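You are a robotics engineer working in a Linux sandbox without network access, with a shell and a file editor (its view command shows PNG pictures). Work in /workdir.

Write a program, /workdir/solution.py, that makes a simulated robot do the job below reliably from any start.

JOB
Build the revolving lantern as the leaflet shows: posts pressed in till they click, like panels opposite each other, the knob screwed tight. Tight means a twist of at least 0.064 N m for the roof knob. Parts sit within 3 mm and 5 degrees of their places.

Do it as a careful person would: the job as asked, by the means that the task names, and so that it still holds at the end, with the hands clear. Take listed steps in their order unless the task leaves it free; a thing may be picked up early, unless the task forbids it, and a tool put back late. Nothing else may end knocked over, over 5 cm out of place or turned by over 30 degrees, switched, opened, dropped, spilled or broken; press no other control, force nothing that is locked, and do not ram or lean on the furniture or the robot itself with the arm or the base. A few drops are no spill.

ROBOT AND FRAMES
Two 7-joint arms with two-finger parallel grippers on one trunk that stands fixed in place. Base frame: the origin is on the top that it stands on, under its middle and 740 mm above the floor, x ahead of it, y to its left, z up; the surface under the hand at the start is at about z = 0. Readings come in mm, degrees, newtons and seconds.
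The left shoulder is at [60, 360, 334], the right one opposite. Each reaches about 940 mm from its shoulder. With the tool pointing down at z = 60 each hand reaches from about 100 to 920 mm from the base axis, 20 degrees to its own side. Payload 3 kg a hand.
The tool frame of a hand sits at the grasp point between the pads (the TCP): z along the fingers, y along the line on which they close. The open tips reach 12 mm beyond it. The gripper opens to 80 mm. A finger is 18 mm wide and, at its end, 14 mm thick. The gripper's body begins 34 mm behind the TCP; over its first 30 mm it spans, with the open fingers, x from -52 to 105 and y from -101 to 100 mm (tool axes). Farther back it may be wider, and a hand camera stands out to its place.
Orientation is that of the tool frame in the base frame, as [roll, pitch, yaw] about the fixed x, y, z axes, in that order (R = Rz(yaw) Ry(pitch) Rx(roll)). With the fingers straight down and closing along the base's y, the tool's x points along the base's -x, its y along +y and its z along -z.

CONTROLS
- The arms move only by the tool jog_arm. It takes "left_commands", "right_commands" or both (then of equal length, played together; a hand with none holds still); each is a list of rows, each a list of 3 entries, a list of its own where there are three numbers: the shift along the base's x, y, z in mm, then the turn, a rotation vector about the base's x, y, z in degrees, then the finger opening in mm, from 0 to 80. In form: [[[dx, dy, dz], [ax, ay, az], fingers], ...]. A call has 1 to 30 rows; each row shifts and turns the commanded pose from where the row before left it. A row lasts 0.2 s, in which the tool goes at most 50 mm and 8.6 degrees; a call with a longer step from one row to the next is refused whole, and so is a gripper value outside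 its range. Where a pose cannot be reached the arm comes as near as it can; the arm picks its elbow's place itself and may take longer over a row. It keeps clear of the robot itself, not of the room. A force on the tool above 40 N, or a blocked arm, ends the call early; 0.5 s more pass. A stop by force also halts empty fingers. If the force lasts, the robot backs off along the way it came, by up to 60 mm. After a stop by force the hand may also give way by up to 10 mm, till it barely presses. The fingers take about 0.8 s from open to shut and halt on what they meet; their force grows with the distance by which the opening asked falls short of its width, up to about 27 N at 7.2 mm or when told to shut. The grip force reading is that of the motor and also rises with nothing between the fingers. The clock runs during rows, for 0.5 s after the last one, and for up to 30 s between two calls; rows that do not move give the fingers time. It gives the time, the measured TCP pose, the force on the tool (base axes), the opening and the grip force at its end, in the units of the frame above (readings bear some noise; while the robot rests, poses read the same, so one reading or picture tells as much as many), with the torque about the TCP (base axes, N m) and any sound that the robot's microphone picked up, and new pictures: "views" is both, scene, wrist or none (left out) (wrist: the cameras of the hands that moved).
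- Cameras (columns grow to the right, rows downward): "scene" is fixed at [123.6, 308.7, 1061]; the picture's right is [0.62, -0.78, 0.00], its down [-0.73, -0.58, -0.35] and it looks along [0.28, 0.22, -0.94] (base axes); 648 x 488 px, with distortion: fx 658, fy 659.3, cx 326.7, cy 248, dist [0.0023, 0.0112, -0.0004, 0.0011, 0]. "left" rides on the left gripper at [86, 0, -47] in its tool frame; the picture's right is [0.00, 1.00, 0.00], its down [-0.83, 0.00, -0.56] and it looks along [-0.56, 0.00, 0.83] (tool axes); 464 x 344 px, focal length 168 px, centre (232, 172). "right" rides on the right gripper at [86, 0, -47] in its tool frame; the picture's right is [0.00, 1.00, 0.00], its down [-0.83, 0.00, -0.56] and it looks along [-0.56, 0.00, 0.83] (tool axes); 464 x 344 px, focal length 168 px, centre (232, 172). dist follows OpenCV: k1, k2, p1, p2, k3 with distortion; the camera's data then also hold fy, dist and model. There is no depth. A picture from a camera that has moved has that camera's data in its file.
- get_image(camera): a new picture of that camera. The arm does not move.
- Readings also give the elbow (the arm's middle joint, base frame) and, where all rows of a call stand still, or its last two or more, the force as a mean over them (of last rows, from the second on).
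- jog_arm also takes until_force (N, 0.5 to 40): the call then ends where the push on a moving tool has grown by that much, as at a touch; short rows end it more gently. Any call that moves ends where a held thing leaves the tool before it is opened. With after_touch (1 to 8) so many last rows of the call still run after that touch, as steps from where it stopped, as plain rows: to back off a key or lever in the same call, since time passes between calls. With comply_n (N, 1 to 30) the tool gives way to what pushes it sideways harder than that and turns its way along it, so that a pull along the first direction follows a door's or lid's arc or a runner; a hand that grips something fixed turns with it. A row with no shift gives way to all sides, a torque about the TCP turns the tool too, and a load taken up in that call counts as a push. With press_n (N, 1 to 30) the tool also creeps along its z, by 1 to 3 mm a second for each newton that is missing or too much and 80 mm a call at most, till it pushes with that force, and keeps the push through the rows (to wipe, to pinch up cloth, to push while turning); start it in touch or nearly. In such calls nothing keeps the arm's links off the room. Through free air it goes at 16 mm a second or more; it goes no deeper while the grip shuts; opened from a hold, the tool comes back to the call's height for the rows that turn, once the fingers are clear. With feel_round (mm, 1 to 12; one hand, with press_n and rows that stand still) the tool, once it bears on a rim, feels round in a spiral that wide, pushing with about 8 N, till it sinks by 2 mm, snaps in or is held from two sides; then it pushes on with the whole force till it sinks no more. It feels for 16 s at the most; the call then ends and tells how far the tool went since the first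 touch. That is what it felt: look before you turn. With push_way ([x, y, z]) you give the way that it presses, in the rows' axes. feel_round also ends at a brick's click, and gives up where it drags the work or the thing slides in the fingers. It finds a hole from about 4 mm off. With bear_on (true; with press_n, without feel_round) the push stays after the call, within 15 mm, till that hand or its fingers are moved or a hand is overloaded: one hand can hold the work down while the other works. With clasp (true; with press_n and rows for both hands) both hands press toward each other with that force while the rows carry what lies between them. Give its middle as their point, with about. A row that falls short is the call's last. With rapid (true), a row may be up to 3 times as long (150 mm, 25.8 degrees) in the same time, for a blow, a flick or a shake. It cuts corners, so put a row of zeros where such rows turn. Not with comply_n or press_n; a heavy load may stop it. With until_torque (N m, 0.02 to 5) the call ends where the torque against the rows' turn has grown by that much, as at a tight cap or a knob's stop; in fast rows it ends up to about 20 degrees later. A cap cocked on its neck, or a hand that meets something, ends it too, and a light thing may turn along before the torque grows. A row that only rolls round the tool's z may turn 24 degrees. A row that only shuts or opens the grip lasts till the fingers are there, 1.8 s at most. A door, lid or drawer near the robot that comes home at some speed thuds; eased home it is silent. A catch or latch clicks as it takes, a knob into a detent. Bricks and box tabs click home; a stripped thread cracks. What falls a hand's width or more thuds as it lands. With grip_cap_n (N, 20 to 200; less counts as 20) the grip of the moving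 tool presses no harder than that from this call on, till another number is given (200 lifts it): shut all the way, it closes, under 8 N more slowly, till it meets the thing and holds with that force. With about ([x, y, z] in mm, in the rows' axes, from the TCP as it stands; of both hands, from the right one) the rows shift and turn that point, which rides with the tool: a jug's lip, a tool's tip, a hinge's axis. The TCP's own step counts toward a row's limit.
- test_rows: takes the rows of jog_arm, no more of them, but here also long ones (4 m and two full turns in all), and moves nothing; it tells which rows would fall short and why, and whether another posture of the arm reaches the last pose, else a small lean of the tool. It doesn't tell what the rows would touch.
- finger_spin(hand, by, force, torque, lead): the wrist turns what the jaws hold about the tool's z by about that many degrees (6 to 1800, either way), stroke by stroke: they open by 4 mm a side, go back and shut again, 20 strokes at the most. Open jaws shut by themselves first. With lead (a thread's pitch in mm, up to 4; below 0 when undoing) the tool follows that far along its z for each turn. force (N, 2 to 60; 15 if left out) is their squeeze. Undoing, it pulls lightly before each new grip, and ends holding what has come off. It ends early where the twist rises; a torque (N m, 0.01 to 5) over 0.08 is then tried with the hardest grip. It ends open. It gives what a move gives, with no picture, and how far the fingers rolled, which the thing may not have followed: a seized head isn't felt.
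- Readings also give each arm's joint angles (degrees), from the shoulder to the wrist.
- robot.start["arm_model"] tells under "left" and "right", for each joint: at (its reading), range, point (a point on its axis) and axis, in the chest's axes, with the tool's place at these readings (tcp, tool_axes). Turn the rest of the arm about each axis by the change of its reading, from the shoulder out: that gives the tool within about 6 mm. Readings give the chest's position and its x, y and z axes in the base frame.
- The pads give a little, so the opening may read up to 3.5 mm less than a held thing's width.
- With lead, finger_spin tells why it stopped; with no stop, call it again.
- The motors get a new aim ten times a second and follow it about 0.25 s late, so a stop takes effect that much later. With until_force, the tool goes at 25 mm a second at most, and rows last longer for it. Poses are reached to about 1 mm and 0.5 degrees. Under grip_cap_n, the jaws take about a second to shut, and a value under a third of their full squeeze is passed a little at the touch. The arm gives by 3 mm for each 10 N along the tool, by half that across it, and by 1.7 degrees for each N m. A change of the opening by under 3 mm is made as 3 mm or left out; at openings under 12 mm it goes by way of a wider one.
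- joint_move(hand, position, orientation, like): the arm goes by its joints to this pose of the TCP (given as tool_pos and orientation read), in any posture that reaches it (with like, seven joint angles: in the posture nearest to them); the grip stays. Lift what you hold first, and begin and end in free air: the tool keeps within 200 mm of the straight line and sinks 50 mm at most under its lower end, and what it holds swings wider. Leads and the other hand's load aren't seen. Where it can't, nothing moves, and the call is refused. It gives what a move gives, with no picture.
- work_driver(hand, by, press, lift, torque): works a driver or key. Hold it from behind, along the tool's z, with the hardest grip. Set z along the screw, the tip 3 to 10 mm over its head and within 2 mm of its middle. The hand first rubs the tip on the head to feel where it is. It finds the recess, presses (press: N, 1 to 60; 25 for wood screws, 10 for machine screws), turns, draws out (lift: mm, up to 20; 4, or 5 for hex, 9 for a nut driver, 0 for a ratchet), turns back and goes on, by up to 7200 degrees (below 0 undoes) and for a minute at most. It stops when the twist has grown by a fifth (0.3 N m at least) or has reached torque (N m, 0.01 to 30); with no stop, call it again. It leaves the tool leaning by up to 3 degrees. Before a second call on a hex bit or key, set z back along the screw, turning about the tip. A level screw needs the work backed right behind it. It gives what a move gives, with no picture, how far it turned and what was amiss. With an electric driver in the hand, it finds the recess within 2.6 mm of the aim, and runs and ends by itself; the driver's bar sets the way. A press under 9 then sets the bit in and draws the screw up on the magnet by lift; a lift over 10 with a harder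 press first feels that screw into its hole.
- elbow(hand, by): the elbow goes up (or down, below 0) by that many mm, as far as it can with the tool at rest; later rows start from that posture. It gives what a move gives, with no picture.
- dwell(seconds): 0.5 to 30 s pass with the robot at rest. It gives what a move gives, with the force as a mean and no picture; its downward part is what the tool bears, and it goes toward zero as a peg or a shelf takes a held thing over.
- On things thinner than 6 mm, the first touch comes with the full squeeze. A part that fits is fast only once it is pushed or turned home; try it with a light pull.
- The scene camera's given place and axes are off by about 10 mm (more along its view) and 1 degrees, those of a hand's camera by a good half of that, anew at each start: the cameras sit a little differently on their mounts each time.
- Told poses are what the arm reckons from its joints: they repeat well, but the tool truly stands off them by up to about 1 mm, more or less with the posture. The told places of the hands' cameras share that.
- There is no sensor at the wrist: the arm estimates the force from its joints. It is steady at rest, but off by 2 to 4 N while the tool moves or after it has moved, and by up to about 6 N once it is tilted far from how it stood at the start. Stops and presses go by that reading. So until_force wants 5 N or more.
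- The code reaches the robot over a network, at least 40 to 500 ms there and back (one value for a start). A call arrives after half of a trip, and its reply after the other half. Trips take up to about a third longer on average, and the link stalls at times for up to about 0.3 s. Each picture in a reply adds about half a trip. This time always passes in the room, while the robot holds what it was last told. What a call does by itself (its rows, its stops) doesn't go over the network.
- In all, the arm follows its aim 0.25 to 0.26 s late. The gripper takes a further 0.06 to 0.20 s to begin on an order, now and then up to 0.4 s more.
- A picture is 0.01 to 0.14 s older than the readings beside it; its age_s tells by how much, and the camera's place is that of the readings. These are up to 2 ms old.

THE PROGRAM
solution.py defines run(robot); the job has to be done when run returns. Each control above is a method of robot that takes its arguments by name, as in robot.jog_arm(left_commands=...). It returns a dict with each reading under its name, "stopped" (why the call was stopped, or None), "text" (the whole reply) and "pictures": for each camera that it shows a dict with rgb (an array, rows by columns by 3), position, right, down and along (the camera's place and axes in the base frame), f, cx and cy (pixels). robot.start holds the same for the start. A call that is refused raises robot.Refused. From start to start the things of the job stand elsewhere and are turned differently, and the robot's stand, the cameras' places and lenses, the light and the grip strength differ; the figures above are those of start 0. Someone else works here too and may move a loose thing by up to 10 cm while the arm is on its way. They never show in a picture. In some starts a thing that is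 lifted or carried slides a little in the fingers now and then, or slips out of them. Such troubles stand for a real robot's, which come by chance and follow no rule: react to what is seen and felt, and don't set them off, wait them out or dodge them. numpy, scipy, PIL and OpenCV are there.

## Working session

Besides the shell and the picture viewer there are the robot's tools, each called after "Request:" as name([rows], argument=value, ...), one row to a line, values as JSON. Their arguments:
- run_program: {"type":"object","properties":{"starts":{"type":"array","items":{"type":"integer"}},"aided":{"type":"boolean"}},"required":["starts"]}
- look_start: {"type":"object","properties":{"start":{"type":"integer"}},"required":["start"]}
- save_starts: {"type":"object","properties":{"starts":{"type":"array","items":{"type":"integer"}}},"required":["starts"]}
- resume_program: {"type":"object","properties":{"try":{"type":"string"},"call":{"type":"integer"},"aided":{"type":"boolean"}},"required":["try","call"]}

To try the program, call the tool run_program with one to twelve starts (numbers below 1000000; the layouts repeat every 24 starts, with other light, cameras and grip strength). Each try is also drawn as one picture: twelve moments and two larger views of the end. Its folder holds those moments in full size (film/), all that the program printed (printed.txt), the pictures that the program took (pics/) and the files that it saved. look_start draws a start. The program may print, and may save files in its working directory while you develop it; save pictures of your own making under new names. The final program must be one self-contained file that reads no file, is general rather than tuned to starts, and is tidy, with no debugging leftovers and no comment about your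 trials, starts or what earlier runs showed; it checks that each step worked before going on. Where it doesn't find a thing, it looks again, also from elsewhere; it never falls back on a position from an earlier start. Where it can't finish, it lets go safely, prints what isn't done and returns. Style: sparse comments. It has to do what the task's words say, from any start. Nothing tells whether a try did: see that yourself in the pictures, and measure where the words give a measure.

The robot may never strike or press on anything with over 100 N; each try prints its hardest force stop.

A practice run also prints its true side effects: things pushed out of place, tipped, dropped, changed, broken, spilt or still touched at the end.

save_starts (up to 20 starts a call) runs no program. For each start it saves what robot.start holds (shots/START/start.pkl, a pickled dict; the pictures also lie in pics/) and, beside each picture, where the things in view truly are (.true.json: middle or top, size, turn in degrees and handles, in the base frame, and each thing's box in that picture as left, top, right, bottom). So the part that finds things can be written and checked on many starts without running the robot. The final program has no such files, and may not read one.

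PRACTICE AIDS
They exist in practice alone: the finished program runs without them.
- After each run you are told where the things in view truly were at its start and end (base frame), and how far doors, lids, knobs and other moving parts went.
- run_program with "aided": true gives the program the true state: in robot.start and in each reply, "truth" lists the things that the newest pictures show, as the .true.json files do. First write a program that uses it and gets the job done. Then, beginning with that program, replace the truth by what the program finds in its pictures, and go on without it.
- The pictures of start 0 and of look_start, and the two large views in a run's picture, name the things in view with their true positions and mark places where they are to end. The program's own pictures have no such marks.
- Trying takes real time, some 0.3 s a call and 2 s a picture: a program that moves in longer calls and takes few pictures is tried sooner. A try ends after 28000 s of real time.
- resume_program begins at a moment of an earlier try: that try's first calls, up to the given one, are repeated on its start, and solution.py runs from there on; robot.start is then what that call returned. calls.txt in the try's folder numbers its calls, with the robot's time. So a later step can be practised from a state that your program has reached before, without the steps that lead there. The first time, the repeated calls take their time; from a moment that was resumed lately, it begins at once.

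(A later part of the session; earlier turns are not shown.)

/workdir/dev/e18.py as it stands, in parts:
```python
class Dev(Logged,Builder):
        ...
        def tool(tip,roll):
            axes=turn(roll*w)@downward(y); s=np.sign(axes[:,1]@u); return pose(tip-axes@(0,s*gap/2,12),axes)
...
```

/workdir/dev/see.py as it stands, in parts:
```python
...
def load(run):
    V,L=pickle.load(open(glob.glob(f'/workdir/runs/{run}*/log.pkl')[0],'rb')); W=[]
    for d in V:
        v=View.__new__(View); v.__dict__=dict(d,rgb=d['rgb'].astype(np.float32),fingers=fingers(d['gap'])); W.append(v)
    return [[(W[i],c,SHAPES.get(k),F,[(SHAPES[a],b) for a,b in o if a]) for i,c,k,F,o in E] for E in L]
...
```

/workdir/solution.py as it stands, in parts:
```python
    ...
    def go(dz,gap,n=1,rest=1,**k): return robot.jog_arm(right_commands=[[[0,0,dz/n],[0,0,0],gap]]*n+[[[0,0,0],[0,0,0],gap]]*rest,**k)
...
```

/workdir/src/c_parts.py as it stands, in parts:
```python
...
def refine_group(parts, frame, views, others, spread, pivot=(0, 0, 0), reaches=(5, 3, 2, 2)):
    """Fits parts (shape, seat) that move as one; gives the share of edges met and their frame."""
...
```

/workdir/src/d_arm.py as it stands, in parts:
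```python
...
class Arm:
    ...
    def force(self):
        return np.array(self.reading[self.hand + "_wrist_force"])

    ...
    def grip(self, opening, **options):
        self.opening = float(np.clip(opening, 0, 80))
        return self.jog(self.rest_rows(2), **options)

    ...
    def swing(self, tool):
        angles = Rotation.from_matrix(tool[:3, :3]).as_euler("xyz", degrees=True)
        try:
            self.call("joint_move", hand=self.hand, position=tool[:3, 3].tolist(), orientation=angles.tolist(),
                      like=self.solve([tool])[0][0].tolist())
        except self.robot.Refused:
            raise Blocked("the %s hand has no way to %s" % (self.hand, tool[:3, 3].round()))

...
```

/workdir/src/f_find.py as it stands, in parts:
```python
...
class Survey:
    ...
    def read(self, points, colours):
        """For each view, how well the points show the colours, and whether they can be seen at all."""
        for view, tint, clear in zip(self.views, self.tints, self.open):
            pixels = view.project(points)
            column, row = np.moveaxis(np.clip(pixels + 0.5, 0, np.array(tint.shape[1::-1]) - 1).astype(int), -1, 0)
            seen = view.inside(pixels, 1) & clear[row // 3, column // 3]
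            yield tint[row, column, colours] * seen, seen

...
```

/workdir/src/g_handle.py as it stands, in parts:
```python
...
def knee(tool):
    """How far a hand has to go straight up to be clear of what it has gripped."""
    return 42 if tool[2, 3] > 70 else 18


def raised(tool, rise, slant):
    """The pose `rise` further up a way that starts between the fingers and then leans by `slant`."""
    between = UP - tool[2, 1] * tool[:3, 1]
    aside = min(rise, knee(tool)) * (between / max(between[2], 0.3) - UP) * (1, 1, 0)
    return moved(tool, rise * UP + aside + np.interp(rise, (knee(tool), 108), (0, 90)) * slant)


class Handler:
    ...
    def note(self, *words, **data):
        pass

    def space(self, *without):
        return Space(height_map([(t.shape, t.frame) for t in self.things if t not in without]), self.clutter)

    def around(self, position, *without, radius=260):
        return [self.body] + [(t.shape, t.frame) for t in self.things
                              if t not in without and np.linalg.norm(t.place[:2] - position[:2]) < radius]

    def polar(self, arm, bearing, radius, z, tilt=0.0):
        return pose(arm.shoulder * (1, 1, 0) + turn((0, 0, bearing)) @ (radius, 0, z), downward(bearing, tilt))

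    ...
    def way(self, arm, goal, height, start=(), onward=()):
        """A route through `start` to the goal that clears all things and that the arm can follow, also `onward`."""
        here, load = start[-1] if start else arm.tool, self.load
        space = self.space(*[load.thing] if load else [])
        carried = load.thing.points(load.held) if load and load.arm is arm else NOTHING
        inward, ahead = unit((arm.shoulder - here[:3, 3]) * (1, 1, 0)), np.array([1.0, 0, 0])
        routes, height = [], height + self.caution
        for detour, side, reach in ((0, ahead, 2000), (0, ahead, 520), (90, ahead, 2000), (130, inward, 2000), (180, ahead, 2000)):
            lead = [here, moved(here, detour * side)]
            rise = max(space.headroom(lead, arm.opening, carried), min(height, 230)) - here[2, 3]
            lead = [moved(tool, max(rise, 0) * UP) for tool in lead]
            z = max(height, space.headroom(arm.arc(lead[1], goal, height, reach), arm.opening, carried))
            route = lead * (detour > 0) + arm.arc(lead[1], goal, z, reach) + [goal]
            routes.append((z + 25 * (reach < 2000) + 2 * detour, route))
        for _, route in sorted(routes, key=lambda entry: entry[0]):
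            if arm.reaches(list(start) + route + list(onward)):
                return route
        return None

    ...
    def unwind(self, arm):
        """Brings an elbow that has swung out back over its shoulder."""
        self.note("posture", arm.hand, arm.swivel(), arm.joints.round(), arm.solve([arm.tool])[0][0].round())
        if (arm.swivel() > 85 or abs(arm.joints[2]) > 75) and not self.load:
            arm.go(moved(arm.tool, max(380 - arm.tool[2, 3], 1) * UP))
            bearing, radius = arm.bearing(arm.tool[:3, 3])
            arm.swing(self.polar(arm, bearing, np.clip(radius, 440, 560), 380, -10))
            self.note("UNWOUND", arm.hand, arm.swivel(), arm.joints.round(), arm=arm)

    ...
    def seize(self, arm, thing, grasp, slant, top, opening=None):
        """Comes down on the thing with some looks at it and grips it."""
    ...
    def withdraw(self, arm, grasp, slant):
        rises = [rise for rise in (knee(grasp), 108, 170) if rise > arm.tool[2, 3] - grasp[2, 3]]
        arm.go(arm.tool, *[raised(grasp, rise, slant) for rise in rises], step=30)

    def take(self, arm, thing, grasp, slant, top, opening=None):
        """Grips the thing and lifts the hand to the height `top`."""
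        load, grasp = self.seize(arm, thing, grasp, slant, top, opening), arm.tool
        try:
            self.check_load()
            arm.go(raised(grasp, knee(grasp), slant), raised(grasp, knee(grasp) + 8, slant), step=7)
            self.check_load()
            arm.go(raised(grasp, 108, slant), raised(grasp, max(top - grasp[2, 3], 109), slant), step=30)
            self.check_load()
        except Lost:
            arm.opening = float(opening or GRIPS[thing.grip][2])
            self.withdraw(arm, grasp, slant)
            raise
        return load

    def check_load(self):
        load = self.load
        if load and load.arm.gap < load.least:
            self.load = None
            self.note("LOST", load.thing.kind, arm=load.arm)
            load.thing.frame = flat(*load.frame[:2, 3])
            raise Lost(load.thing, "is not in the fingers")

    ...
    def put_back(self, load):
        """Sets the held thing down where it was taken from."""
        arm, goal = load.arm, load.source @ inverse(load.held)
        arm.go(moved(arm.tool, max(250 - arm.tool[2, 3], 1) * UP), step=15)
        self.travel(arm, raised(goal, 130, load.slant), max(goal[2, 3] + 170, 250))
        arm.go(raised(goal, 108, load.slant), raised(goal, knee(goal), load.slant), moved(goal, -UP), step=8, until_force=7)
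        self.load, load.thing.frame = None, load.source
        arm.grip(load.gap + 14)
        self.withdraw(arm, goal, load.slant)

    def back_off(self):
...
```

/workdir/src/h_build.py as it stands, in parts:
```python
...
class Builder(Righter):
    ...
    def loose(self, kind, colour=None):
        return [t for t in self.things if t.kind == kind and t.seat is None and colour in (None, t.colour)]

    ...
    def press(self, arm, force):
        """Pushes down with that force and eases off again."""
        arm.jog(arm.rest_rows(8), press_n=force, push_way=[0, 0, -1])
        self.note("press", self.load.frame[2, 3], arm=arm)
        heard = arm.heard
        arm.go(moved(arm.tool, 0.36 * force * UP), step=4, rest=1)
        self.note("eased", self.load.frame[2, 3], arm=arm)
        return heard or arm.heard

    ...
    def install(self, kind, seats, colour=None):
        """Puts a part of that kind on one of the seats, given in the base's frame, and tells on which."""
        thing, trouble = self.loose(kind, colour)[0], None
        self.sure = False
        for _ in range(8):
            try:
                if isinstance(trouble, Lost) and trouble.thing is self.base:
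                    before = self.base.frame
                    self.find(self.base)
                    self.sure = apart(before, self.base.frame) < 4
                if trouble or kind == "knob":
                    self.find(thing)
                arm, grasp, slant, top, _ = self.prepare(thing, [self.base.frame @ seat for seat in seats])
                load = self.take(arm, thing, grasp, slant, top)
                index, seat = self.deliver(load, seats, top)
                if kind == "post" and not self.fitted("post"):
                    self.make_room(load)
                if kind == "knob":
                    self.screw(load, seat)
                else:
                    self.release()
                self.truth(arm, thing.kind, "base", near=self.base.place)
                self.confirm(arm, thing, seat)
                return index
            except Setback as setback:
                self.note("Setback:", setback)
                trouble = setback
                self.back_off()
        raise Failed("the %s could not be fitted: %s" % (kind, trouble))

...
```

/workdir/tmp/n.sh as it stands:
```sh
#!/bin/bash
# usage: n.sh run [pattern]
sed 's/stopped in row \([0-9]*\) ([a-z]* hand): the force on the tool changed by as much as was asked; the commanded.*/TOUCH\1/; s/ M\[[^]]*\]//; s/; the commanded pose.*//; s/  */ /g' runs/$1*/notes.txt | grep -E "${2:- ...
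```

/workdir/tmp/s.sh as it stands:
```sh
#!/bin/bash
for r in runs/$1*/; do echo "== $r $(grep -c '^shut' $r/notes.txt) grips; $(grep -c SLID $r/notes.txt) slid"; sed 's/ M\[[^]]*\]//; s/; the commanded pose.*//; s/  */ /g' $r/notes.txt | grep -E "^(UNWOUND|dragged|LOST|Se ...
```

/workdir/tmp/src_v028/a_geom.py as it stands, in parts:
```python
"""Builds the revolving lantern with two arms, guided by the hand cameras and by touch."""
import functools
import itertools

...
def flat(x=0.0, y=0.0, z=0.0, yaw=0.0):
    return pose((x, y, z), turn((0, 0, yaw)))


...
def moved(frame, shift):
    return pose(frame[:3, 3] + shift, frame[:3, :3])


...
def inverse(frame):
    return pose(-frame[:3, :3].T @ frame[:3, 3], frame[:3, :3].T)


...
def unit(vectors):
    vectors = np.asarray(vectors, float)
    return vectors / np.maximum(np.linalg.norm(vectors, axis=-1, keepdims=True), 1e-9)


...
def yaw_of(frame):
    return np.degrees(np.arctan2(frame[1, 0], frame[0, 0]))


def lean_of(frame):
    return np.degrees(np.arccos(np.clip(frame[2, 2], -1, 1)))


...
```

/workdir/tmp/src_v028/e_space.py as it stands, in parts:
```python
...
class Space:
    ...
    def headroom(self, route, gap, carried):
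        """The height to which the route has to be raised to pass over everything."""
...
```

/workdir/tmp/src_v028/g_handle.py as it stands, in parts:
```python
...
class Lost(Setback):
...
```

View /workdir/tmp/a.png

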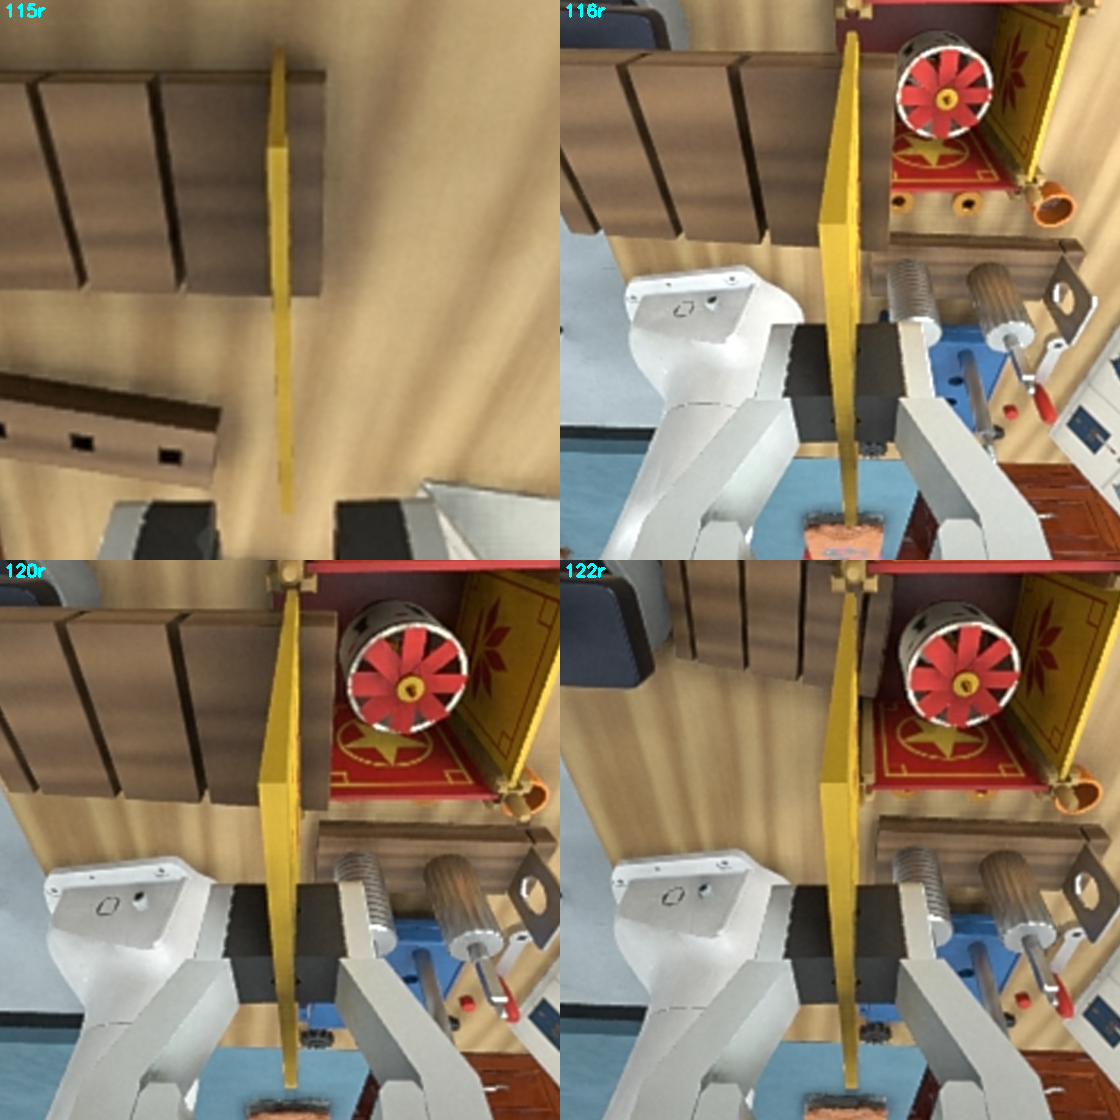

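```bash
cd /workdir; python3 - <<'E'
import re
def sub(f,a,b):
    s=open(f).read(); assert s.count(a)==1,(f,a,s.count(a)); open(f,'w').write(s.replace(a,b))
sub('src/h_build.py','''        """Pushes down with that force and eases off again."""''','''        """Pushes down with that force and eases off, but not so far that the lantern is lifted."""''')
sub('src/h_build.py','''arm.go(moved(arm.tool, 0.36 * force * UP), step=4, rest=1)''','''arm.go(moved(arm.tool, 0.3 * max(arm.force[2] - 6, 0) * UP), step=4, rest=1)''')
sub('src/g_handle.py','''        for detour, side, reach in ((0, ahead, 2000), (0, ahead, 520), (90, ahead, 2000), (130, inward, 2000), (180, ahead, 2000)):
            lead = [here, moved(here, detour * side)]
            rise = max(space.headroom(lead, arm.opening, carried), min(height, 230)) - here[2, 3]
''','''        for detour, side, reach, least in ((0, ahead, 2000, 230), (0, ahead, 520, 230), (90, ahead, 2000, 230), (130, inward, 2000, 230),
                                           (180, ahead, 2000, 230), (200, inward, 2000, 0), (200, unit(inward + ahead), 2000, 0)):
            lead = [here, moved(here, detour * side)]
            rise = max(space.headroom(lead, arm.opening, carried), min(height, least)) - here[2, 3]
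''')
sub('src/g_handle.py','''        load, grasp = self.seize(arm, thing, grasp, slant, top, opening), arm.tool
        try:
            self.check_load()
            arm.go(raised(grasp, knee(grasp), slant), raised(grasp, knee(grasp) + 8, slant), step=7)
            self.check_load()
''','''        load, grasp = self.seize(arm, thing, grasp, slant, top, opening), arm.tool
        try:
            self.check_load()
            if thing.kind in SLIM and not thing.fallen and lean_of(thing.frame) > 1.5:
                load.source = flat(*thing.place, yaw_of(thing.frame))
                grasp = load.source @ inverse(load.held)
                arm.go(grasp, step=3, swing=1.5, rest=1)
            arm.go(raised(grasp, knee(grasp), slant), raised(grasp, knee(grasp) + 8, slant), step=7, look=bool(thing.holder))
            self.check_load()
            if thing.holder and self.holder_hangs(load):
                self.set_down(load)
                raise Lost(thing, "is stuck in its holder")
''')
sub('src/g_handle.py','''    def check_load(self):''','''    def holder_hangs(self, load):
        holder, view = load.thing.holder, load.arm.view()
        others = [(load.thing.shape, load.frame)] + self.around(holder.place, holder, load.thing)
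        stays, hangs = (refine_group([(holder.shape, np.eye(4))], frame, [view], others, (5, 5, 2, 3, 3, 3), reaches=(9, 6, 3, 2))[0]
                        for frame in (holder.frame, load.frame @ inverse(load.source) @ holder.frame))
        self.note("holder", stays, hangs)
        return hangs > max(stays + 0.1, 0.6)

    def check_load(self):''')
sub('src/g_handle.py','''        arm.go(raised(goal, 108, load.slant), raised(goal, knee(goal), load.slant), moved(goal, -UP), step=8, until_force=7)
        self.load, load.thing.frame = None, load.source
        arm.grip(load.gap + 14)
        self.withdraw(arm, goal, load.slant)
''','''        arm.go(raised(goal, 108, load.slant), raised(goal, knee(goal), load.slant), step=8, until_force=7)
        self.set_down(load)
        self.withdraw(arm, goal, load.slant)

    def set_down(self, load):
        load.arm.go(moved(load.source @ inverse(load.held), -UP), step=8, until_force=7)
        self.load, load.thing.frame = None, load.source
        load.arm.grip(load.gap + 14)
''')
sub('src/h_build.py','''        thing, trouble = self.loose(kind, colour)[0], None
''','''        thing, trouble = max(self.loose(kind, colour), key=lambda t: np.linalg.norm(t.slot[:2, 3]) if t.holder else 0), None
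''')
E
./mk e9; cat dev/e14.py
```

```text
class Dev(Logged,Builder):
    DROPS={}
    def take(self,arm,thing,grasp,slant,top,opening=None):
        load=super().take(arm,thing,grasp,slant,top,opening)
        if self.DROPS.get(thing.kind):
            how=self.DROPS[thing.kind].pop(0)
            if how:
                side,tilt,down=how
                free=self.clearance(thing); d=np.linalg.norm(GRID-thing.place[:2],axis=2)
                spot=GRID.reshape(-1,2)[np.where(free>side,-d,-1e4).argmax()] if side else arm.tool[:2,3]
                t=pose((*spot,arm.tool[2,3]),turn(tilt*arm.tool[:3,1])@arm.tool[:3,:3])
                arm.go(t,moved(t,-down*UP),step=25)
                arm.grip(min(arm.gap+25,80)); arm.call('dwell',seconds=1.0)
                self.note('FORCED DROP',thing.kind,arm=arm)
                self.load=None; thing.frame=flat(*load.frame[:2,3]); raise Lost(thing,'dropped on purpose')
        return load
    def find(self,thing,least=0.55):
        try: super().find(thing,least)
        finally:
            self.truth(self.active,thing.kind,near=thing.place)
            self.note('found',thing.kind,apply(thing.frame,(0,0,{'lamp':12,'spindle':52,'drum':29,'post':68.5,'knob':18}.get(thing.kind,0))),lean_of(thing.frame))
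def run(robot):
    d=Dev(robot)
    d.DROPS={'lamp':[(60,-45,60)],'spindle':[(60,-15,60)],'drum':[(60,-30,40)],'post':[(70,-10,60),(0,-8,0)]}
    try: d.survey(); d.compare(); d.build()
    except Exception: d.note('EXC',traceback.format_exc()[-900:])
    d.note('doubts',d.doubts); d.dump()
```

```bash
cd /workdir; python3 - <<'E'
def sub(f,a,b):
    s=open(f).read(); assert s.count(a)==1,(f,a,s.count(a)); open(f,'w').write(s.replace(a,b))
sub('src/g_handle.py','''            arm.swing(self.polar(arm, bearing, np.clip(radius, 440, 560), 380, -10))
''','''            if arm.tool[2, 3] > 300:
                with contextlib.suppress(Blocked):
                    arm.swing(self.polar(arm, bearing, np.clip(radius, 440, 560), 380, -10))
''')
sub('src/a_geom.py','import functools\n','import contextlib\nimport functools\n')
E
./mk e9
```

```text
(no output)
```

Request:
run_program(starts=[46,3,40,4,6,8,9,12], aided=true)

```text
start 46: the program ran to its end; ended at 1138 s after 562 calls; force stops 1, the hardest at 40 N; side effects: none; picture: runs/040_start46/film.png
truly, at the start (base frame, mm): lantern base middle [199.0, -163.0, 11.0], turned -6.0 degrees; red lantern panel middle [445.0, 248.0, 59.0], turned -77.0 degrees; yellow lantern panel middle [523.0, 266.0, 59.0], turned -77.0 degrees; red lantern panel middle [484.0, 257.0, 59.0], turned -77.0 degrees; yellow lantern panel middle [562.0, 274.0, 59.0], turned -77.0 degrees; round lamp middle [294.0, 300.0, 12.0], turned -159.0 degrees; brass spindle middle [162.0, 234.0, 56.0], turned -93.0 degrees; picture drum middle [481.0, -171.0, 29.0], turned 165.0 degrees; top frame middle [179.0, 65.0, 6.0], turned -37.0 degrees; lantern roof middle [430.0, 28.0, 36.0], turned -91.0 degrees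; grooved post middle [342.0, 225.0, 75.0], turned -93.0 degrees; grooved post middle [297.0, 228.0, 75.0], turned -93.0 degrees; grooved post middle [252.0, 230.0, 75.0], turned -93.0 degrees; grooved post middle [207.0, 232.0, 75.0], turned -93.0 degrees; roof knob middle [226.0, 323.0, 13.0], turned -6.0 degrees; lantern leaflet middle [644.0, -36.0, 133.0], turned -93.0 degrees
truly, at the end (base frame, mm): lantern base middle [199.0, -163.0, 11.0], turned -5.0 degrees; red lantern panel middle [144.0, -157.0, 76.0], turned -95.0 degrees; top frame middle [198.0, -162.0, 138.0], turned -5.0 degrees; lantern roof middle [198.0, -162.0, 172.0], turned 86.0 degrees; grooved post middle [150.0, -104.0, 78.0], turned 175.0 degrees; grooved post middle [247.0, -222.0, 78.0], turned -95.0 degrees; grooved post middle [140.0, -212.0, 78.0], turned -5.0 degrees; grooved post middle [257.0, -114.0, 78.0], turned 85.0 degrees; roof knob middle [198.0, -162.0, 215.0], turned 174.0 degrees; bridge plate middle [305.0, -760.0, 6.0], turned 0.0 degrees; steel gear middle [340.0, -855.0, 9.0], turned -81.0 degrees; steel gear middle [245.0, -855.0, 9.0], turned -90.0 degrees; mill bed middle [301.0, -585.0, 84.0], turned -90.0 degrees; end cap middle [465.0, -720.0, 8.0], turned -90.0 degrees; mill crank middle [480.0, -583.0, 31.0], turned -90.0 degrees

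start 3: the program ran to its end; ended at 1052 s after 633 calls; force stops 0; side effects: none; picture: runs/040_start3/film.png
truly, at the start (base frame, mm): lantern base middle [241.0, -12.0, 11.0], turned -99.0 degrees; red lantern panel middle [375.0, 475.0, 59.0], turned -82.0 degrees; yellow lantern panel middle [454.0, 486.0, 59.0], turned -82.0 degrees; red lantern panel middle [415.0, 480.0, 59.0], turned -82.0 degrees; yellow lantern panel middle [494.0, 492.0, 59.0], turned -82.0 degrees; round lamp middle [162.0, 435.0, 12.0], turned -45.0 degrees; brass spindle middle [238.0, 353.0, 56.0], turned -89.0 degrees; picture drum middle [413.0, 24.0, 29.0], turned 158.0 degrees; top frame middle [210.0, 216.0, 6.0], turned 0.0 degrees; lantern roof middle [386.0, 194.0, 36.0], turned 174.0 degrees; grooved post middle [418.0, 357.0, 75.0], turned -89.0 degrees; grooved post middle [373.0, 356.0, 75.0], turned -89.0 degrees; grooved post middle [328.0, 355.0, 75.0], turned -89.0 degrees; grooved post middle [283.0, 354.0, 75.0], turned -89.0 degrees; roof knob middle [319.0, 421.0, 13.0], turned -117.0 degrees; lantern leaflet middle [629.0, 195.0, 133.0], turned -94.0 degrees
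truly, at the end (base frame, mm): lantern base middle [242.0, -12.0, 11.0], turned -98.0 degrees; red lantern panel middle [234.0, -65.0, 76.0], turned 171.0 degrees; yellow lantern panel middle [296.0, -20.0, 76.0], turned -98.0 degrees; red lantern panel middle [251.0, 42.0, 76.0], turned 171.0 degrees; yellow lantern panel middle [190.0, -4.0, 76.0], turned -98.0 degrees; round lamp middle [243.0, -13.0, 26.0], turned 145.0 degrees; brass spindle middle [242.0, -14.0, 72.0], turned -113.0 degrees; picture drum middle [242.0, -13.0, 87.0], turned -120.0 degrees; top frame middle [243.0, -13.0, 138.0], turned 81.0 degrees; lantern roof middle [243.0, -13.0, 172.0], turned 173.0 degrees; grooved post middle [181.0, -58.0, 78.0], turned 81.0 degrees; grooved post middle [197.0, 49.0, 78.0], turned -99.0 degrees; grooved post middle [288.0, -73.0, 78.0], turned 81.0 degrees; grooved post middle [304.0, 33.0, 78.0], turned -98.0 degrees; roof knob middle [243.0, -13.0, 215.0], turned 82.0 degrees; steel gear middle [340.0, -705.0, 9.0], turned -81.0 degrees

start 40: the program ran to its end; ended at 1276 s after 539 calls; force stops 0; side effects: none; picture: runs/040_start40/film.png
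truly, at the start (base frame, mm): lantern base middle [239.0, -10.0, 11.0], turned -177.0 degrees; red lantern panel middle [342.0, 462.0, 59.0], turned -83.0 degrees; yellow lantern panel middle [421.0, 472.0, 59.0], turned -83.0 degrees; red lantern panel middle [381.0, 467.0, 59.0], turned -83.0 degrees; yellow lantern panel middle [461.0, 477.0, 59.0], turned -83.0 degrees; round lamp middle [175.0, 441.0, 12.0], turned 62.0 degrees; brass spindle middle [242.0, 332.0, 56.0], turned -91.0 degrees; picture drum middle [486.0, -84.0, 29.0], turned 133.0 degrees; top frame middle [234.0, 177.0, 6.0], turned -92.0 degrees; lantern roof middle [451.0, 140.0, 36.0], turned 101.0 degrees; grooved post middle [422.0, 330.0, 75.0], turned -91.0 degrees; grooved post middle [377.0, 331.0, 75.0], turned -91.0 degrees; grooved post middle [332.0, 331.0, 75.0], turned -91.0 degrees; grooved post middle [287.0, 332.0, 75.0], turned -91.0 degrees; roof knob middle [87.0, 198.0, 13.0], turned 106.0 degrees; lantern leaflet middle [654.0, 111.0, 133.0], turned -89.0 degrees
truly, at the end (base frame, mm): lantern base middle [240.0, -9.0, 11.0], turned -177.0 degrees; red lantern panel middle [243.0, -64.0, 76.0], turned -177.0 degrees; yellow lantern panel middle [185.0, -12.0, 76.0], turned -87.0 degrees; top frame middle [240.0, -9.0, 138.0], turned -87.0 degrees; lantern roof middle [240.0, -9.0, 172.0], turned -175.0 degrees; grooved post middle [296.0, -60.0, 78.0], turned -177.0 degrees; grooved post middle [189.0, -66.0, 78.0], turned -177.0 degrees; grooved post middle [183.0, 42.0, 78.0], turned -88.0 degrees; roof knob middle [240.0, -9.0, 215.0], turned -136.0 degrees; steel gear middle [340.0, -705.0, 9.0], turned -81.0 degrees; steel gear middle [245.0, -705.0,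 9.0], turned -90.0 degrees; bridge plate middle [305.0, -610.0, 6.0], turned 0.0 degrees; end cap middle [465.0, -570.0, 8.0], turned -90.0 degrees

start 4: the program ran to its end; ended at 1137 s after 512 calls; force stops 0; side effects: none; picture: runs/040_start4/film.png
truly, at the start (base frame, mm): lantern base middle [228.0, -90.0, 11.0], turned 80.0 degrees; red lantern panel middle [364.0, 398.0, 59.0], turned -111.0 degrees; yellow lantern panel middle [438.0, 369.0, 59.0], turned -111.0 degrees; red lantern panel middle [401.0, 384.0, 59.0], turned -111.0 degrees; yellow lantern panel middle [476.0, 354.0, 59.0], turned -111.0 degrees; round lamp middle [157.0, 253.0, 12.0], turned 99.0 degrees; brass spindle middle [240.0, 260.0, 56.0], turned -90.0 degrees; picture drum middle [393.0, -173.0, 29.0], turned 87.0 degrees; top frame middle [202.0, 116.0, 6.0], turned 107.0 degrees; lantern roof middle [425.0, 16.0, 36.0], turned -165.0 degrees; grooved post middle [420.0, 260.0, 75.0], turned -90.0 degrees; grooved post middle [375.0, 260.0, 75.0], turned -90.0 degrees; grooved post middle [330.0, 260.0, 75.0], turned -90.0 degrees; grooved post middle [285.0, 260.0, 75.0], turned -90.0 degrees; roof knob middle [378.0, 186.0, 13.0], turned -149.0 degrees; lantern leaflet middle [647.0, 81.0, 133.0], turned -91.0 degrees
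truly, at the end (base frame, mm): lantern base middle [227.0, -89.0, 11.0], turned 80.0 degrees; yellow lantern panel middle [174.0, -80.0, 76.0], turned -100.0 degrees; top frame middle [227.0, -88.0, 138.0], turned 170.0 degrees; lantern roof middle [227.0, -88.0, 172.0], turned -99.0 degrees; grooved post middle [164.0, -133.0, 78.0], turned 170.0 degrees; grooved post middle [183.0, -26.0, 78.0], turned -99.0 degrees; roof knob middle [227.0, -88.0, 215.0], turned 146.0 degrees; steel gear middle [340.0, -805.0, 9.0], turned -81.0 degrees; steel gear middle [245.0, -805.0, 9.0], turned -90.0 degrees; bridge plate middle [305.0, -710.0, 6.0], turned 0.0 degrees; mill bed middle [301.0, -535.0, 84.0], turned -90.0 degrees; end cap middle [465.0, -670.0, 8.0], turned -90.0 degrees; mill crank middle [480.0, -533.0, 31.0], turned -90.0 degrees

start 6: the program ran to its end; ended at 2050 s after 885 calls; force stops 0; side effects: none; picture: runs/040_start6/film.png
truly, at the start (base frame, mm): lantern base middle [306.0, -74.0, 11.0], turned -85.0 degrees; red lantern panel middle [462.0, 373.0, 59.0], turned -86.0 degrees; yellow lantern panel middle [542.0, 378.0, 59.0], turned -86.0 degrees; red lantern panel middle [502.0, 376.0, 59.0], turned -86.0 degrees; yellow lantern panel middle [582.0, 381.0, 59.0], turned -86.0 degrees; round lamp middle [257.0, 339.0, 12.0], turned -40.0 degrees; brass spindle middle [248.0, 265.0, 56.0], turned -97.0 degrees; picture drum middle [472.0, -116.0, 29.0], turned 94.0 degrees; top frame middle [189.0, 113.0, 6.0], turned -110.0 degrees; lantern roof middle [426.0, 95.0, 36.0], turned -90.0 degrees; grooved post middle [427.0, 244.0, 75.0], turned -97.0 degrees; grooved post middle [382.0, 249.0, 75.0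], turned -97.0 degrees; grooved post middle [338.0, 254.0, 75.0], turned -97.0 degrees; grooved post middle [293.0, 259.0, 75.0], turned -97.0 degrees; roof knob middle [281.0, 429.0, 13.0], turned -29.0 degrees; lantern leaflet middle [643.0, 93.0, 133.0], turned -93.0 degrees
truly, at the end (base frame, mm): lantern base middle [313.0, -179.0, 11.0], turned -89.0 degrees; red lantern panel middle [312.0, -126.0, 76.0], turned -179.0 degrees; yellow lantern panel middle [541.0, 378.0, 59.0], turned -86.0 degrees; red lantern panel middle [502.0, 375.0, 59.0], turned -86.0 degrees; yellow lantern panel middle [581.0, 381.0, 59.0], turned -86.0 degrees; round lamp middle [313.0, -178.0, 26.0], turned 103.0 degrees; brass spindle middle [315.0, -179.0, 72.0], turned -57.0 degrees; picture drum middle [332.0, -218.0, 51.0], turned -142.0 degrees; top frame middle [189.0, 113.0, 6.0], turned -110.0 degrees; lantern roof middle [426.0, 95.0, 36.0], turned -90.0 degrees; grooved post middle [368.0, -232.0, 78.0], turned 91.0 degrees; grooved post middle [366.0, -124.0, 78.0], turned -89.0 degrees; grooved post middle [260.0, -234.0, 78.0], turned -89.0 degrees; grooved post middle [258.0, -126.0, 78.0], turned -89.0 degrees; roof knob middle [281.0, 429.0, 13.0], turned -29.0 degrees; steel gear middle [340.0, -805.0, 9.0], turned -81.0 degrees

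start 8: the program ran to its end; ended at 242 s after 115 calls; force stops 0; side effects: none; picture: runs/040_start8/film.png
truly, at the start (base frame, mm): lantern base middle [292.0, 107.0, 11.0], turned 95.0 degrees; red lantern panel middle [246.0, 593.0, 59.0], turned -93.0 degrees; yellow lantern panel middle [326.0, 588.0, 59.0], turned -93.0 degrees; red lantern panel middle [286.0, 590.0, 59.0], turned -93.0 degrees; yellow lantern panel middle [366.0, 586.0, 59.0], turned -93.0 degrees; round lamp middle [199.0, 473.0, 12.0], turned 167.0 degrees; brass spindle middle [304.0, 482.0, 56.0], turned -94.0 degrees; picture drum middle [454.0, 146.0, 29.0], turned 160.0 degrees; top frame middle [245.0, 339.0, 6.0], turned 5.0 degrees; lantern roof middle [447.0, 341.0, 36.0], turned -89.0 degrees; grooved post middle [483.0, 468.0, 75.0], turned -94.0 degrees; grooved post middle [439.0, 471.0, 75.0], turned -94.0 degrees; grooved post middle [394.0, 475.0, 75.0], turned -94.0 degrees; grooved post middle [349.0, 478.0, 75.0], turned -94.0 degrees; lantern leaflet middle [635.0, 261.0, 133.0], turned -88.0 degrees; feed guide middle [421.0, -145.0, 46.0], turned -90.0 degrees
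truly, at the end (base frame, mm): lantern base middle [292.0, 107.0, 11.0], turned 95.0 degrees; red lantern panel middle [248.0, 593.0, 59.0], turned -93.0 degrees; yellow lantern panel middle [326.0, 588.0, 59.0], turned -93.0 degrees; red lantern panel middle [286.0, 590.0, 59.0], turned -93.0 degrees; yellow lantern panel middle [366.0, 586.0, 59.0], turned -93.0 degrees; round lamp middle [199.0, 473.0, 12.0], turned 167.0 degrees; brass spindle middle [304.0, 482.0, 56.0], turned -94.0 degrees; picture drum middle [454.0, 146.0, 29.0], turned 160.0 degrees; top frame middle [245.0, 339.0, 6.0], turned 5.0 degrees; lantern roof middle [447.0, 341.0, 36.0], turned -89.0 degrees; grooved post middle [483.0, 468.0, 75.0], turned -94.0 degrees; grooved post middle [439.0, 471.0, 75.0], turned -94.0 degrees; grooved post middle [394.0, 475.0, 75.0], turned -94.0 degrees; grooved post middle [349.0, 478.0, 75.0], turned -94.0 degrees; roof knob middle [64.0, 583.0, 13.0], turned -132.0 degrees; steel gear middle [340.0, -605.0, 9.0], turned -81.0 degrees

start 9: the program ran to its end; ended at 1164 s after 526 calls; force stops 0; side effects: none; picture: runs/040_start9/film.png
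truly, at the start (base frame, mm): lantern base middle [198.0, -58.0, 11.0], turned 99.0 degrees; red lantern panel middle [353.0, 376.0, 59.0], turned -87.0 degrees; yellow lantern panel middle [433.0, 379.0, 59.0], turned -87.0 degrees; red lantern panel middle [393.0, 378.0, 59.0], turned -87.0 degrees; yellow lantern panel middle [473.0, 381.0, 59.0], turned -87.0 degrees; round lamp middle [606.0, 338.0, 12.0], turned 20.0 degrees; brass spindle middle [320.0, 250.0, 56.0], turned -85.0 degrees; picture drum middle [387.0, -91.0, 29.0], turned 6.0 degrees; top frame middle [143.0, 132.0, 6.0], turned -14.0 degrees; lantern roof middle [411.0, 89.0, 36.0], turned 166.0 degrees; grooved post middle [499.0, 267.0, 75.0], turned -85.0 degrees; grooved post middle [454.0, 263.0, 75.0], turned -85.0 degrees; grooved post middle [409.0, 258.0, 75.0], turned -85.0 degrees; grooved post middle [365.0, 254.0, 75.0], turned -85.0 degrees; roof knob middle [213.0, 393.0, 13.0], turned 41.0 degrees; lantern leaflet middle [647.0, 54.0, 133.0], turned -88.0 degrees
truly, at the end (base frame, mm): lantern base middle [197.0, -59.0, 11.0], turned 98.0 degrees; top frame middle [196.0, -59.0, 138.0], turned -82.0 degrees; lantern roof middle [195.0, -59.0, 172.0], turned 99.0 degrees; grooved post middle [243.0, 2.0, 78.0], turned 98.0 degrees; grooved post middle [136.0, -13.0, 78.0], turned -83.0 degrees; roof knob middle [195.0, -59.0, 215.0], turned -24.0 degrees; steel gear middle [340.0, -805.0, 9.0], turned -81.0 degrees; steel gear middle [245.0, -805.0, 9.0], turned -90.0 degrees; bridge plate middle [305.0, -710.0, 6.0], turned 0.0 degrees; mill bed middle [301.0, -535.0, 84.0], turned -90.0 degrees; end cap middle [465.0, -670.0, 8.0], turned -90.0 degrees; mill crank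 middle [480.0, -533.0, 31.0], turned -90.0 degrees

start 12: the program ran to its end; ended at 1172 s after 548 calls; force stops 0; side effects: none; picture: runs/040_start12/film.png
truly, at the start (base frame, mm): lantern base middle [250.0, 197.0, 11.0], turned 64.0 degrees; red lantern panel middle [440.0, 653.0, 59.0], turned -91.0 degrees; yellow lantern panel middle [520.0, 651.0, 59.0], turned -91.0 degrees; red lantern panel middle [480.0, 652.0, 59.0], turned -91.0 degrees; yellow lantern panel middle [560.0, 651.0, 59.0], turned -91.0 degrees; round lamp middle [226.0, 638.0, 12.0], turned 11.0 degrees; brass spindle middle [251.0, 565.0, 56.0], turned -91.0 degrees; picture drum middle [441.0, 248.0, 29.0], turned 118.0 degrees; top frame middle [254.0, 424.0, 6.0], turned 27.0 degrees; lantern roof middle [445.0, 411.0, 36.0], turned -87.0 degrees; grooved post middle [431.0, 561.0, 75.0], turned -91.0 degrees; grooved post middle [386.0, 562.0, 75.0], turned -91.0 degrees; grooved post middle [341.0, 563.0, 75.0], turned -91.0 degrees; grooved post middle [296.0, 564.0, 75.0], turned -91.0 degrees; roof knob middle [111.0, 644.0, 13.0], turned 170.0 degrees; post holder middle [341.0, 563.0, 10.0], turned 89.0 degrees
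truly, at the end (base frame, mm): lantern base middle [418.0, 203.0, 11.0], turned 64.0 degrees; yellow lantern panel middle [370.0, 226.0, 76.0], turned -116.0 degrees; red lantern panel middle [441.0, 251.0, 76.0], turned -26.0 degrees; top frame middle [418.0, 202.0, 138.0], turned -116.0 degrees; lantern roof middle [418.0, 202.0, 172.0], turned -114.0 degrees; grooved post middle [346.0, 177.0, 78.0], turned -116.0 degrees; grooved post middle [490.0, 228.0, 78.0], turned 154.0 degrees; grooved post middle [393.0, 275.0, 78.0], turned 154.0 degrees; roof knob middle [418.0, 202.0, 215.0], turned 91.0 degrees; steel gear middle [340.0, -505.0, 9.0], turned -81.0 degrees; steel gear middle [245.0, -505.0, 9.0], turned -90.0 degrees
```

```bash
cd /workdir; bash tmp/s.sh 040 | awk '{c[$0]++; if (c[$0]<3) print}' | grep -v -E "^(knob 0|UNWOUND)" | head -90; grep -h "^holder" runs/040_*/notes.txt | awk '{print $3-$2, $2, $3}' | sort -n | tail -8
```

```text
== runs/040_start12/ 16 grips; 1 slid
dragged [420. 204.] l t356 [444.5 131.1 117.4] F[-1.5 0.6 -2.8] gap 18.2/32 
Setback: the frame could not be reached: the left hand was stopped over the frame
found frame [265.05 358.87 -0. ] 0.00
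found knob [111.06 644.06 12.85] 92.00
found knob [276.28 675.88 18. ] 0.00
DONE
doubts []
== runs/040_start3/ 15 grips; 1 slid
MISS panel 106.87
found knob [319.64 420.66 12.8 ] 92.00
found knob [402.18 172.21 18. ] 0.00
DONE
doubts []
== runs/040_start4/ 16 grips; 0 slid
MISS post 12.92
found knob [378.56 186.37 12.85] 91.99
found knob [373.54 95.98 18. ] 0.00
== runs/040_start40/ 17 grips; 0 slid
found knob [ 86.23 199.38 13.19] 88.22
found knob [411.87 162.69 12.72] 92.01
found knob [435.4 107.86 18. ] 0.00
== runs/040_start46/ 15 grips; 2 slid
found knob [226.29 322.83 12.8 ] 92.00
found knob [219.46 47.89 18. ] 0.00
== runs/040_start6/ 11 grips; 2 slid
MISS panel 59.80
MISS panel 58.57
MISS panel 57.71
MISS panel 58.15
MISS panel 58.31
MISS panel 58.22
MISS panel 58.50
MISS panel 108.58
Blocked: the panel does not go into its place
MISS panel 58.39
MISS panel 58.47
MISS panel 58.43
MISS panel 58.57
MISS panel 58.70
MISS panel 58.38
MISS panel 108.96
MISS panel 59.63
Blocked: the panel does not go into its place
MISS panel 58.59
MISS panel 58.58
MISS panel 58.70
MISS panel 58.09
MISS panel 58.22
MISS panel 57.95
MISS panel 108.15
short l t1025 [ 313.6 -159.3 245.1] F[3.2 0.4 1.5] gap 3.1/41 stopped in row 2 (left hand): the force on the tool changed by as much as was asked
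Blocked: the left hand could not get to [ 314. -158. 239.]
Setback: the panel could not be brought to its place
found panel [498.68 373.76 5.03] 4.87
MISS panel 58.29
MISS panel 58.36
MISS panel 58.67
MISS panel 58.01
MISS panel 58.23
MISS panel 109.09
short l t1179 [ 311.6 -162.4 246. ] F[ 1.5 -1.4 2.7] gap 3.1/41 stopped in row 2 (left hand): the force on the tool changed by as much as was asked
Blocked: the left hand could not get to [ 311. -162. 239.]
MISS panel 58.56
MISS panel 58.33
MISS panel 58.74
MISS panel 58.26
MISS panel 58.45
MISS panel 108.82
MISS panel 58.34
MISS panel 59.04
MISS panel 58.72
MISS panel 58.23
MISS panel 106.20
MISS panel 58.60
MISS panel 58.44
MISS panel 108.78
MISS panel 107.91
Setback: the panel could not be brought to its place
found panel [497.88 374.17 5.21] 4.84
MISS panel 58.39
MISS panel 58.41
MISS panel 58.28
MISS panel 57.89
MISS panel 58.26
MISS panel 57.94
MISS panel 108.26
MISS panel 112.86
MISS panel 63.53
MISS panel 62.27
-0.2 0.42 0.22
-0.2 0.72 0.52
-0.18 0.47 0.29
-0.17 0.58 0.41
-0.13 0.65 0.52
-0.12 0.67 0.55
-0.12 0.79 0.67
-0.05 0.55 0.50
```

```bash
cd /workdir; bash tmp/n.sh 040_start6 . 150 | grep -v -E "^(posture| no| err| pitch|off|#[0-9]* (held|refit))" | awk '/seat drum/{f=1} f' | awk '/MISS panel/{exit} 1' | cut -c1-140 | head -120
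```

```text
seat drum 0.74 [ 0.08 -0.28 1.04] [ 0.17 -0.29 -0. ]
== right 0.25 tilt 0 yaw -7 [0. 0.] 
down [-0.68 -0.83 0.11] r t366 [425.8 245.3 113.4] F[ 0.7 0.3 -0.2] gap 36.5/0 
shut r t368 [425.8 245.2 113.6] F[ 0.7 0.3 -0.2] gap 18.2/40 
holder 0.80 0.36
== right 0.00 tilt 0 yaw -175 [0. 0.] 
#39 lantern [ 0.23 0.06 -0.21 -0. 0. -0.13] 0.88
#41 lantern [-0.26 -0.13 -0.09 -0.01 0. -0.04] 0.83
#43 lantern [ 0.28 0.27 -0.07 -0.01 0.01 0.08] 0.89
in 8.76 r t390 [ 365.1 -122.1 116.8] F[ 1.5 -0.7 -0.8] gap 18.0/41 heard: snap | TOUCH6
 truth lantern base [306.0, -74.0, 11.0] -85.00 0 [0.0, 22.0]
 truth grooved post [364.0, -123.0, 78.0] 95.00 0 [9.0, 146.0]
#44 lantern [-0.61 -0.37 -0.24 -0.02 0.02 -0.1 ] 0.78
seat post 0.77 [-0.41 -0.05 -0.27] [-0.01 0.02 -0.33]
== right 0.50 tilt 0 yaw -7 [0. 0.] 
down [-0.21 0.29 -0.24] r t417 [292.1 259.8 113.8] F[-0.2 -0.2 -1. ] gap 36.0/0 
shut r t419 [292.1 259.8 113.9] F[ 0. -0.2 -0.7] gap 18.2/41 
holder 0.42 0.22
== right 0.00 tilt 0 yaw 5 [0. 0.] 
#49 lantern [-0.23 0.78 -0.06 -0. 0.02 -0.05] 0.79
#51 lantern [ 0.34 -0.05 -0.12 0. 0. 0.09] 0.77
#53 lantern [-0.16 -0.07 -0.09 0. -0. -0.02] 0.75
in 9.09 r t437 [245.9 -24.9 117.2] F[ 0.6 -0.2 -1.1] gap 18.0/41 heard: snap | TOUCH6
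 truth lantern base [305.0, -74.0, 11.0] -85.00 0 [0.0, 22.0]
 truth grooved post [364.0, -122.0, 78.0] 95.00 0 [9.0, 146.0]
 truth grooved post [247.0, -25.0, 78.0] -85.00 0 [9.0, 146.0]
#54 lantern [-0.15 0. -0.28 0.01 0.01 0.02] 0.78
seat post 0.79 [ 0.22 0.25 -0.12] [ 0.13 -0.15 -0.73]
== right 2.60 tilt 0 yaw -7 [0. 0.] 
down [ 0.16 -0.02 -0.38] r t460 [381.9 249.8 114.1] F[ 0.1 -0.2 -0.8] gap 36.0/0 
shut r t462 [381.9 249.7 114.2] F[ 0.1 -0.1 -0.6] gap 18.0/41 
holder 0.67 0.55
== right 2.35 tilt 0 yaw 5 [0. 0.] 
#59 lantern [ 0.15 0.72 0.06 0.02 0.01 -0.2 ] 0.82
#61 lantern [ 0.02 -0.04 0.23 0.04 0.02 0.02] 0.78
#63 lantern [-0.17 0.2 0.29 0.07 0.02 0.32] 0.77
in 9.00 r t481 [354.2 -14.1 117.2] F[ 1.8 0.3 -4.3] gap 18.0/41 heard: snap | TOUCH6
 truth lantern base [305.0, -73.0, 11.0] -85.00 0 [0.0, 22.0]
 truth grooved post [364.0, -122.0, 78.0] 95.00 0 [9.0, 146.0]
 truth grooved post [354.0, -14.0, 78.0] -84.00 0 [9.0, 146.0]
 truth grooved post [247.0, -24.0, 78.0] -85.00 0 [9.0, 146.0]
#64 lantern [ 0.3 0.06 0.25 -0.01 0.01 -0.2 ] 0.83
seat post 0.83 [ 0.29 0.06 -0. ] [ 0. -0.07 -0.27]
== right 3.77 tilt 35 yaw 173 [0. 0.] 
down [ 0.18 -0.23 -0.83] r t508 [337.2 253.7 114.7] F[-1.1 -1. 0. ] gap 36.0/0 
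shut r t510 [337.2 253.7 114.9] F[-1.1 -0.9 0.2] gap 17.6/41 
holder 0.47 0.29
== right 0.85 tilt 35 yaw -175 [0. 0.] 
#69 lantern [-0.11 -1.19 -0.21 -0.01 0.03 0.12] 0.77
#71 lantern [ 0.18 0.11 -0.25 -0.02 -0. -0.15] 0.69
#73 lantern [-1.61 -2.01 -0.06 -0.01 -0. -2. ] 0.58
#74 lantern [-5.64 -7.06 -0.06 0. 0.02 -6.68] 0.43
#76 lantern [ 1.4 1.76 -0.26 -0.02 -0.01 1.91] 0.69
#78 lantern [-0.35 -0.12 -0.29 -0.02 -0.01 -0.17] 0.65
#79 lantern [-1.93 -2.35 -0.16 -0. -0.01 -2.09] 0.52
in 8.84 r t534 [ 254.3 -132.5 117.9] F[ 0.2 -0.5 -2.2] gap 18.0/41 heard: snap | TOUCH7
 truth lantern base [304.0, -73.0, 11.0] -85.00 0 [0.0, 22.0]
 truth grooved post [363.0, -122.0, 78.0] 95.00 0 [9.0, 146.0]
 truth grooved post [353.0, -15.0, 78.0] -84.00 0 [9.0, 146.0]
 truth grooved post [255.0, -132.0, 78.0] -85.00 0 [9.0, 146.0]
 truth grooved post [246.0, -24.0, 78.0] -85.00 0 [9.0, 146.0]
#80 lantern [-0.71 -0.26 -0.14 -0.06 0.05 0.56] 0.64
seat post 0.70 [-0.72 -0.76 0.06] [-0.52 0.5 -0.63]
#82 leaning drum [0.26 0.01 0.07 3.94 1.33 0. ] 0.44
 truth lantern base [304.0, -73.0, 11.0] -85.00 0 [0.0, 22.0]
 truth picture drum [324.0, -119.0, 52.0] -134.00 166 [14.0, 89.0]
#83 lantern [ 0.17 0.53 -0.16 -0.02 0.01 -0.28] 0.68
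#84 leaning drum [-0. -0.07 0.02 1. 0.4 0. ] 0.26
 truth lantern base [304.0, -73.0, 11.0] -85.00 0 [0.0, 22.0]
 truth picture drum [324.0, -119.0, 52.0] -134.00 166 [14.0, 89.0]
#85 lantern [-0.07 0.16 -0.35 -0.01 0. 0. ] 0.68
#86 leaning drum [ 0.05 -0.1 -0. 1.04 0.4 0. ] 0.27
 truth lantern base [304.0, -73.0, 11.0] -85.00 0 [0.0, 22.0]
 truth picture drum [324.0, -119.0, 52.0] -134.00 166 [14.0, 89.0]
#87 lantern [-0.05 -0.13 -0.16 -0.01 0.01 0.03] 0.70
#88 leaning drum [ 0.13 -0.25 -0.05 0.77 0.31 -0. ] 0.26
 truth lantern base [304.0, -73.0, 11.0] -85.00 0 [0.0, 22.0]
 truth picture drum [324.0, -119.0, 52.0] -134.00 166 [14.0, 89.0]
#89 lantern [ 0.01 0.09 -0.27 -0.01 0.01 -0.05] 0.68
#90 leaning drum [-0.02 -0.04 -0.01 2.9 -0.44 -0. ] 0.25
 truth lantern base [304.0, -73.0, 11.0] -85.00 0 [0.0, 22.0]
 truth picture drum [324.0, -119.0, 52.0] -134.00 166 [14.0, 89.0]
#91 lantern [-0.07 0.04 -0.14 -0.01 0.02 0.04] 0.69
#92 leaning drum [-0. -0.1 -0.07 0.84 0.54 0. ] 0.26
 truth lantern base [304.0, -73.0, 11.0] -85.00 0 [0.0, 22.0]
 truth picture drum [324.0, -119.0, 52.0] -134.00 166 [14.0, 89.0]
#93 lantern [ 0.13 -0.06 -0.23 -0.01 0. -0.03] 0.69
== left 4.30 tilt 0 yaw 94 [0. 0.] 
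down [-0.2 0.47 -0.18] l t652 [465.1 373. 106.2] F[ 2.8 -1.7 1.7] gap 18.0/0 
shut l t653 [465.1 373.1 106.2] F[ 3.1 -1.8 1.5] gap 3.1/42 
holder 0.90 0.38
== left 0.25 tilt 0 yaw 5 [0. 0.] 
#97 lantern [ 1.17 -0.6 0.71 -0.01 -0.06 0.23] 0.84
#99 lantern [ 0.12 0.11 0.99 -0. -0.04 -0.04] 0.85
#101 lantern [ 0.13 -0.14 0.89 0. -0.03 0.03] 0.86
in 22.61 l t677 [300.6 -20.5 123.1] F[ 2.8 -1.5 2.1] gap 3.1/41 TOUCH25
 truth lantern base [304.0, -73.0, 11.0] -85.00 0 [0.0, 22.0]
 truth red lantern panel [300.0, -19.0, 76.0] -175.00 0 [22.0, 130.0]
#102 lantern [-0.05 -0.01 1.01 -0.04 -0.07 -0.04] 0.87
seat panel 0.78 [ 0.32 -0.7 0.03] [-0.32 1.01 0.57]
== left 4.10 tilt 0 yaw 94 [0. 0.] 
down [0.06 0.17 0.31] l t701 [504.5 376.2 105.8] F[ 1.6 -1.6 2.1] gap 18.0/0 
shut l t703 [504.5 376.2 105.9] F[ 1.7 -1.6 2.3] gap 3.1/41 
holder 0.93 0.20
== left 0.25 tilt 0 yaw 5 [0. 0.] 
#107 lantern [-0.69 0.68 0.56 -0. -0.02 -0.1 ] 0.81
#109 lantern [ 0.39 -0.15 0.54 -0.01 -0.02 0.06] 0.84
#111 lantern [-0.26 -0.12 0.74 -0.02 -0.02 -0.01] 0.83
in 81.80 l t725 [ 310.6 -127.5 181.6] F[ 2.1 -0.9 4.9] gap 3.1/41 TOUCH14
```

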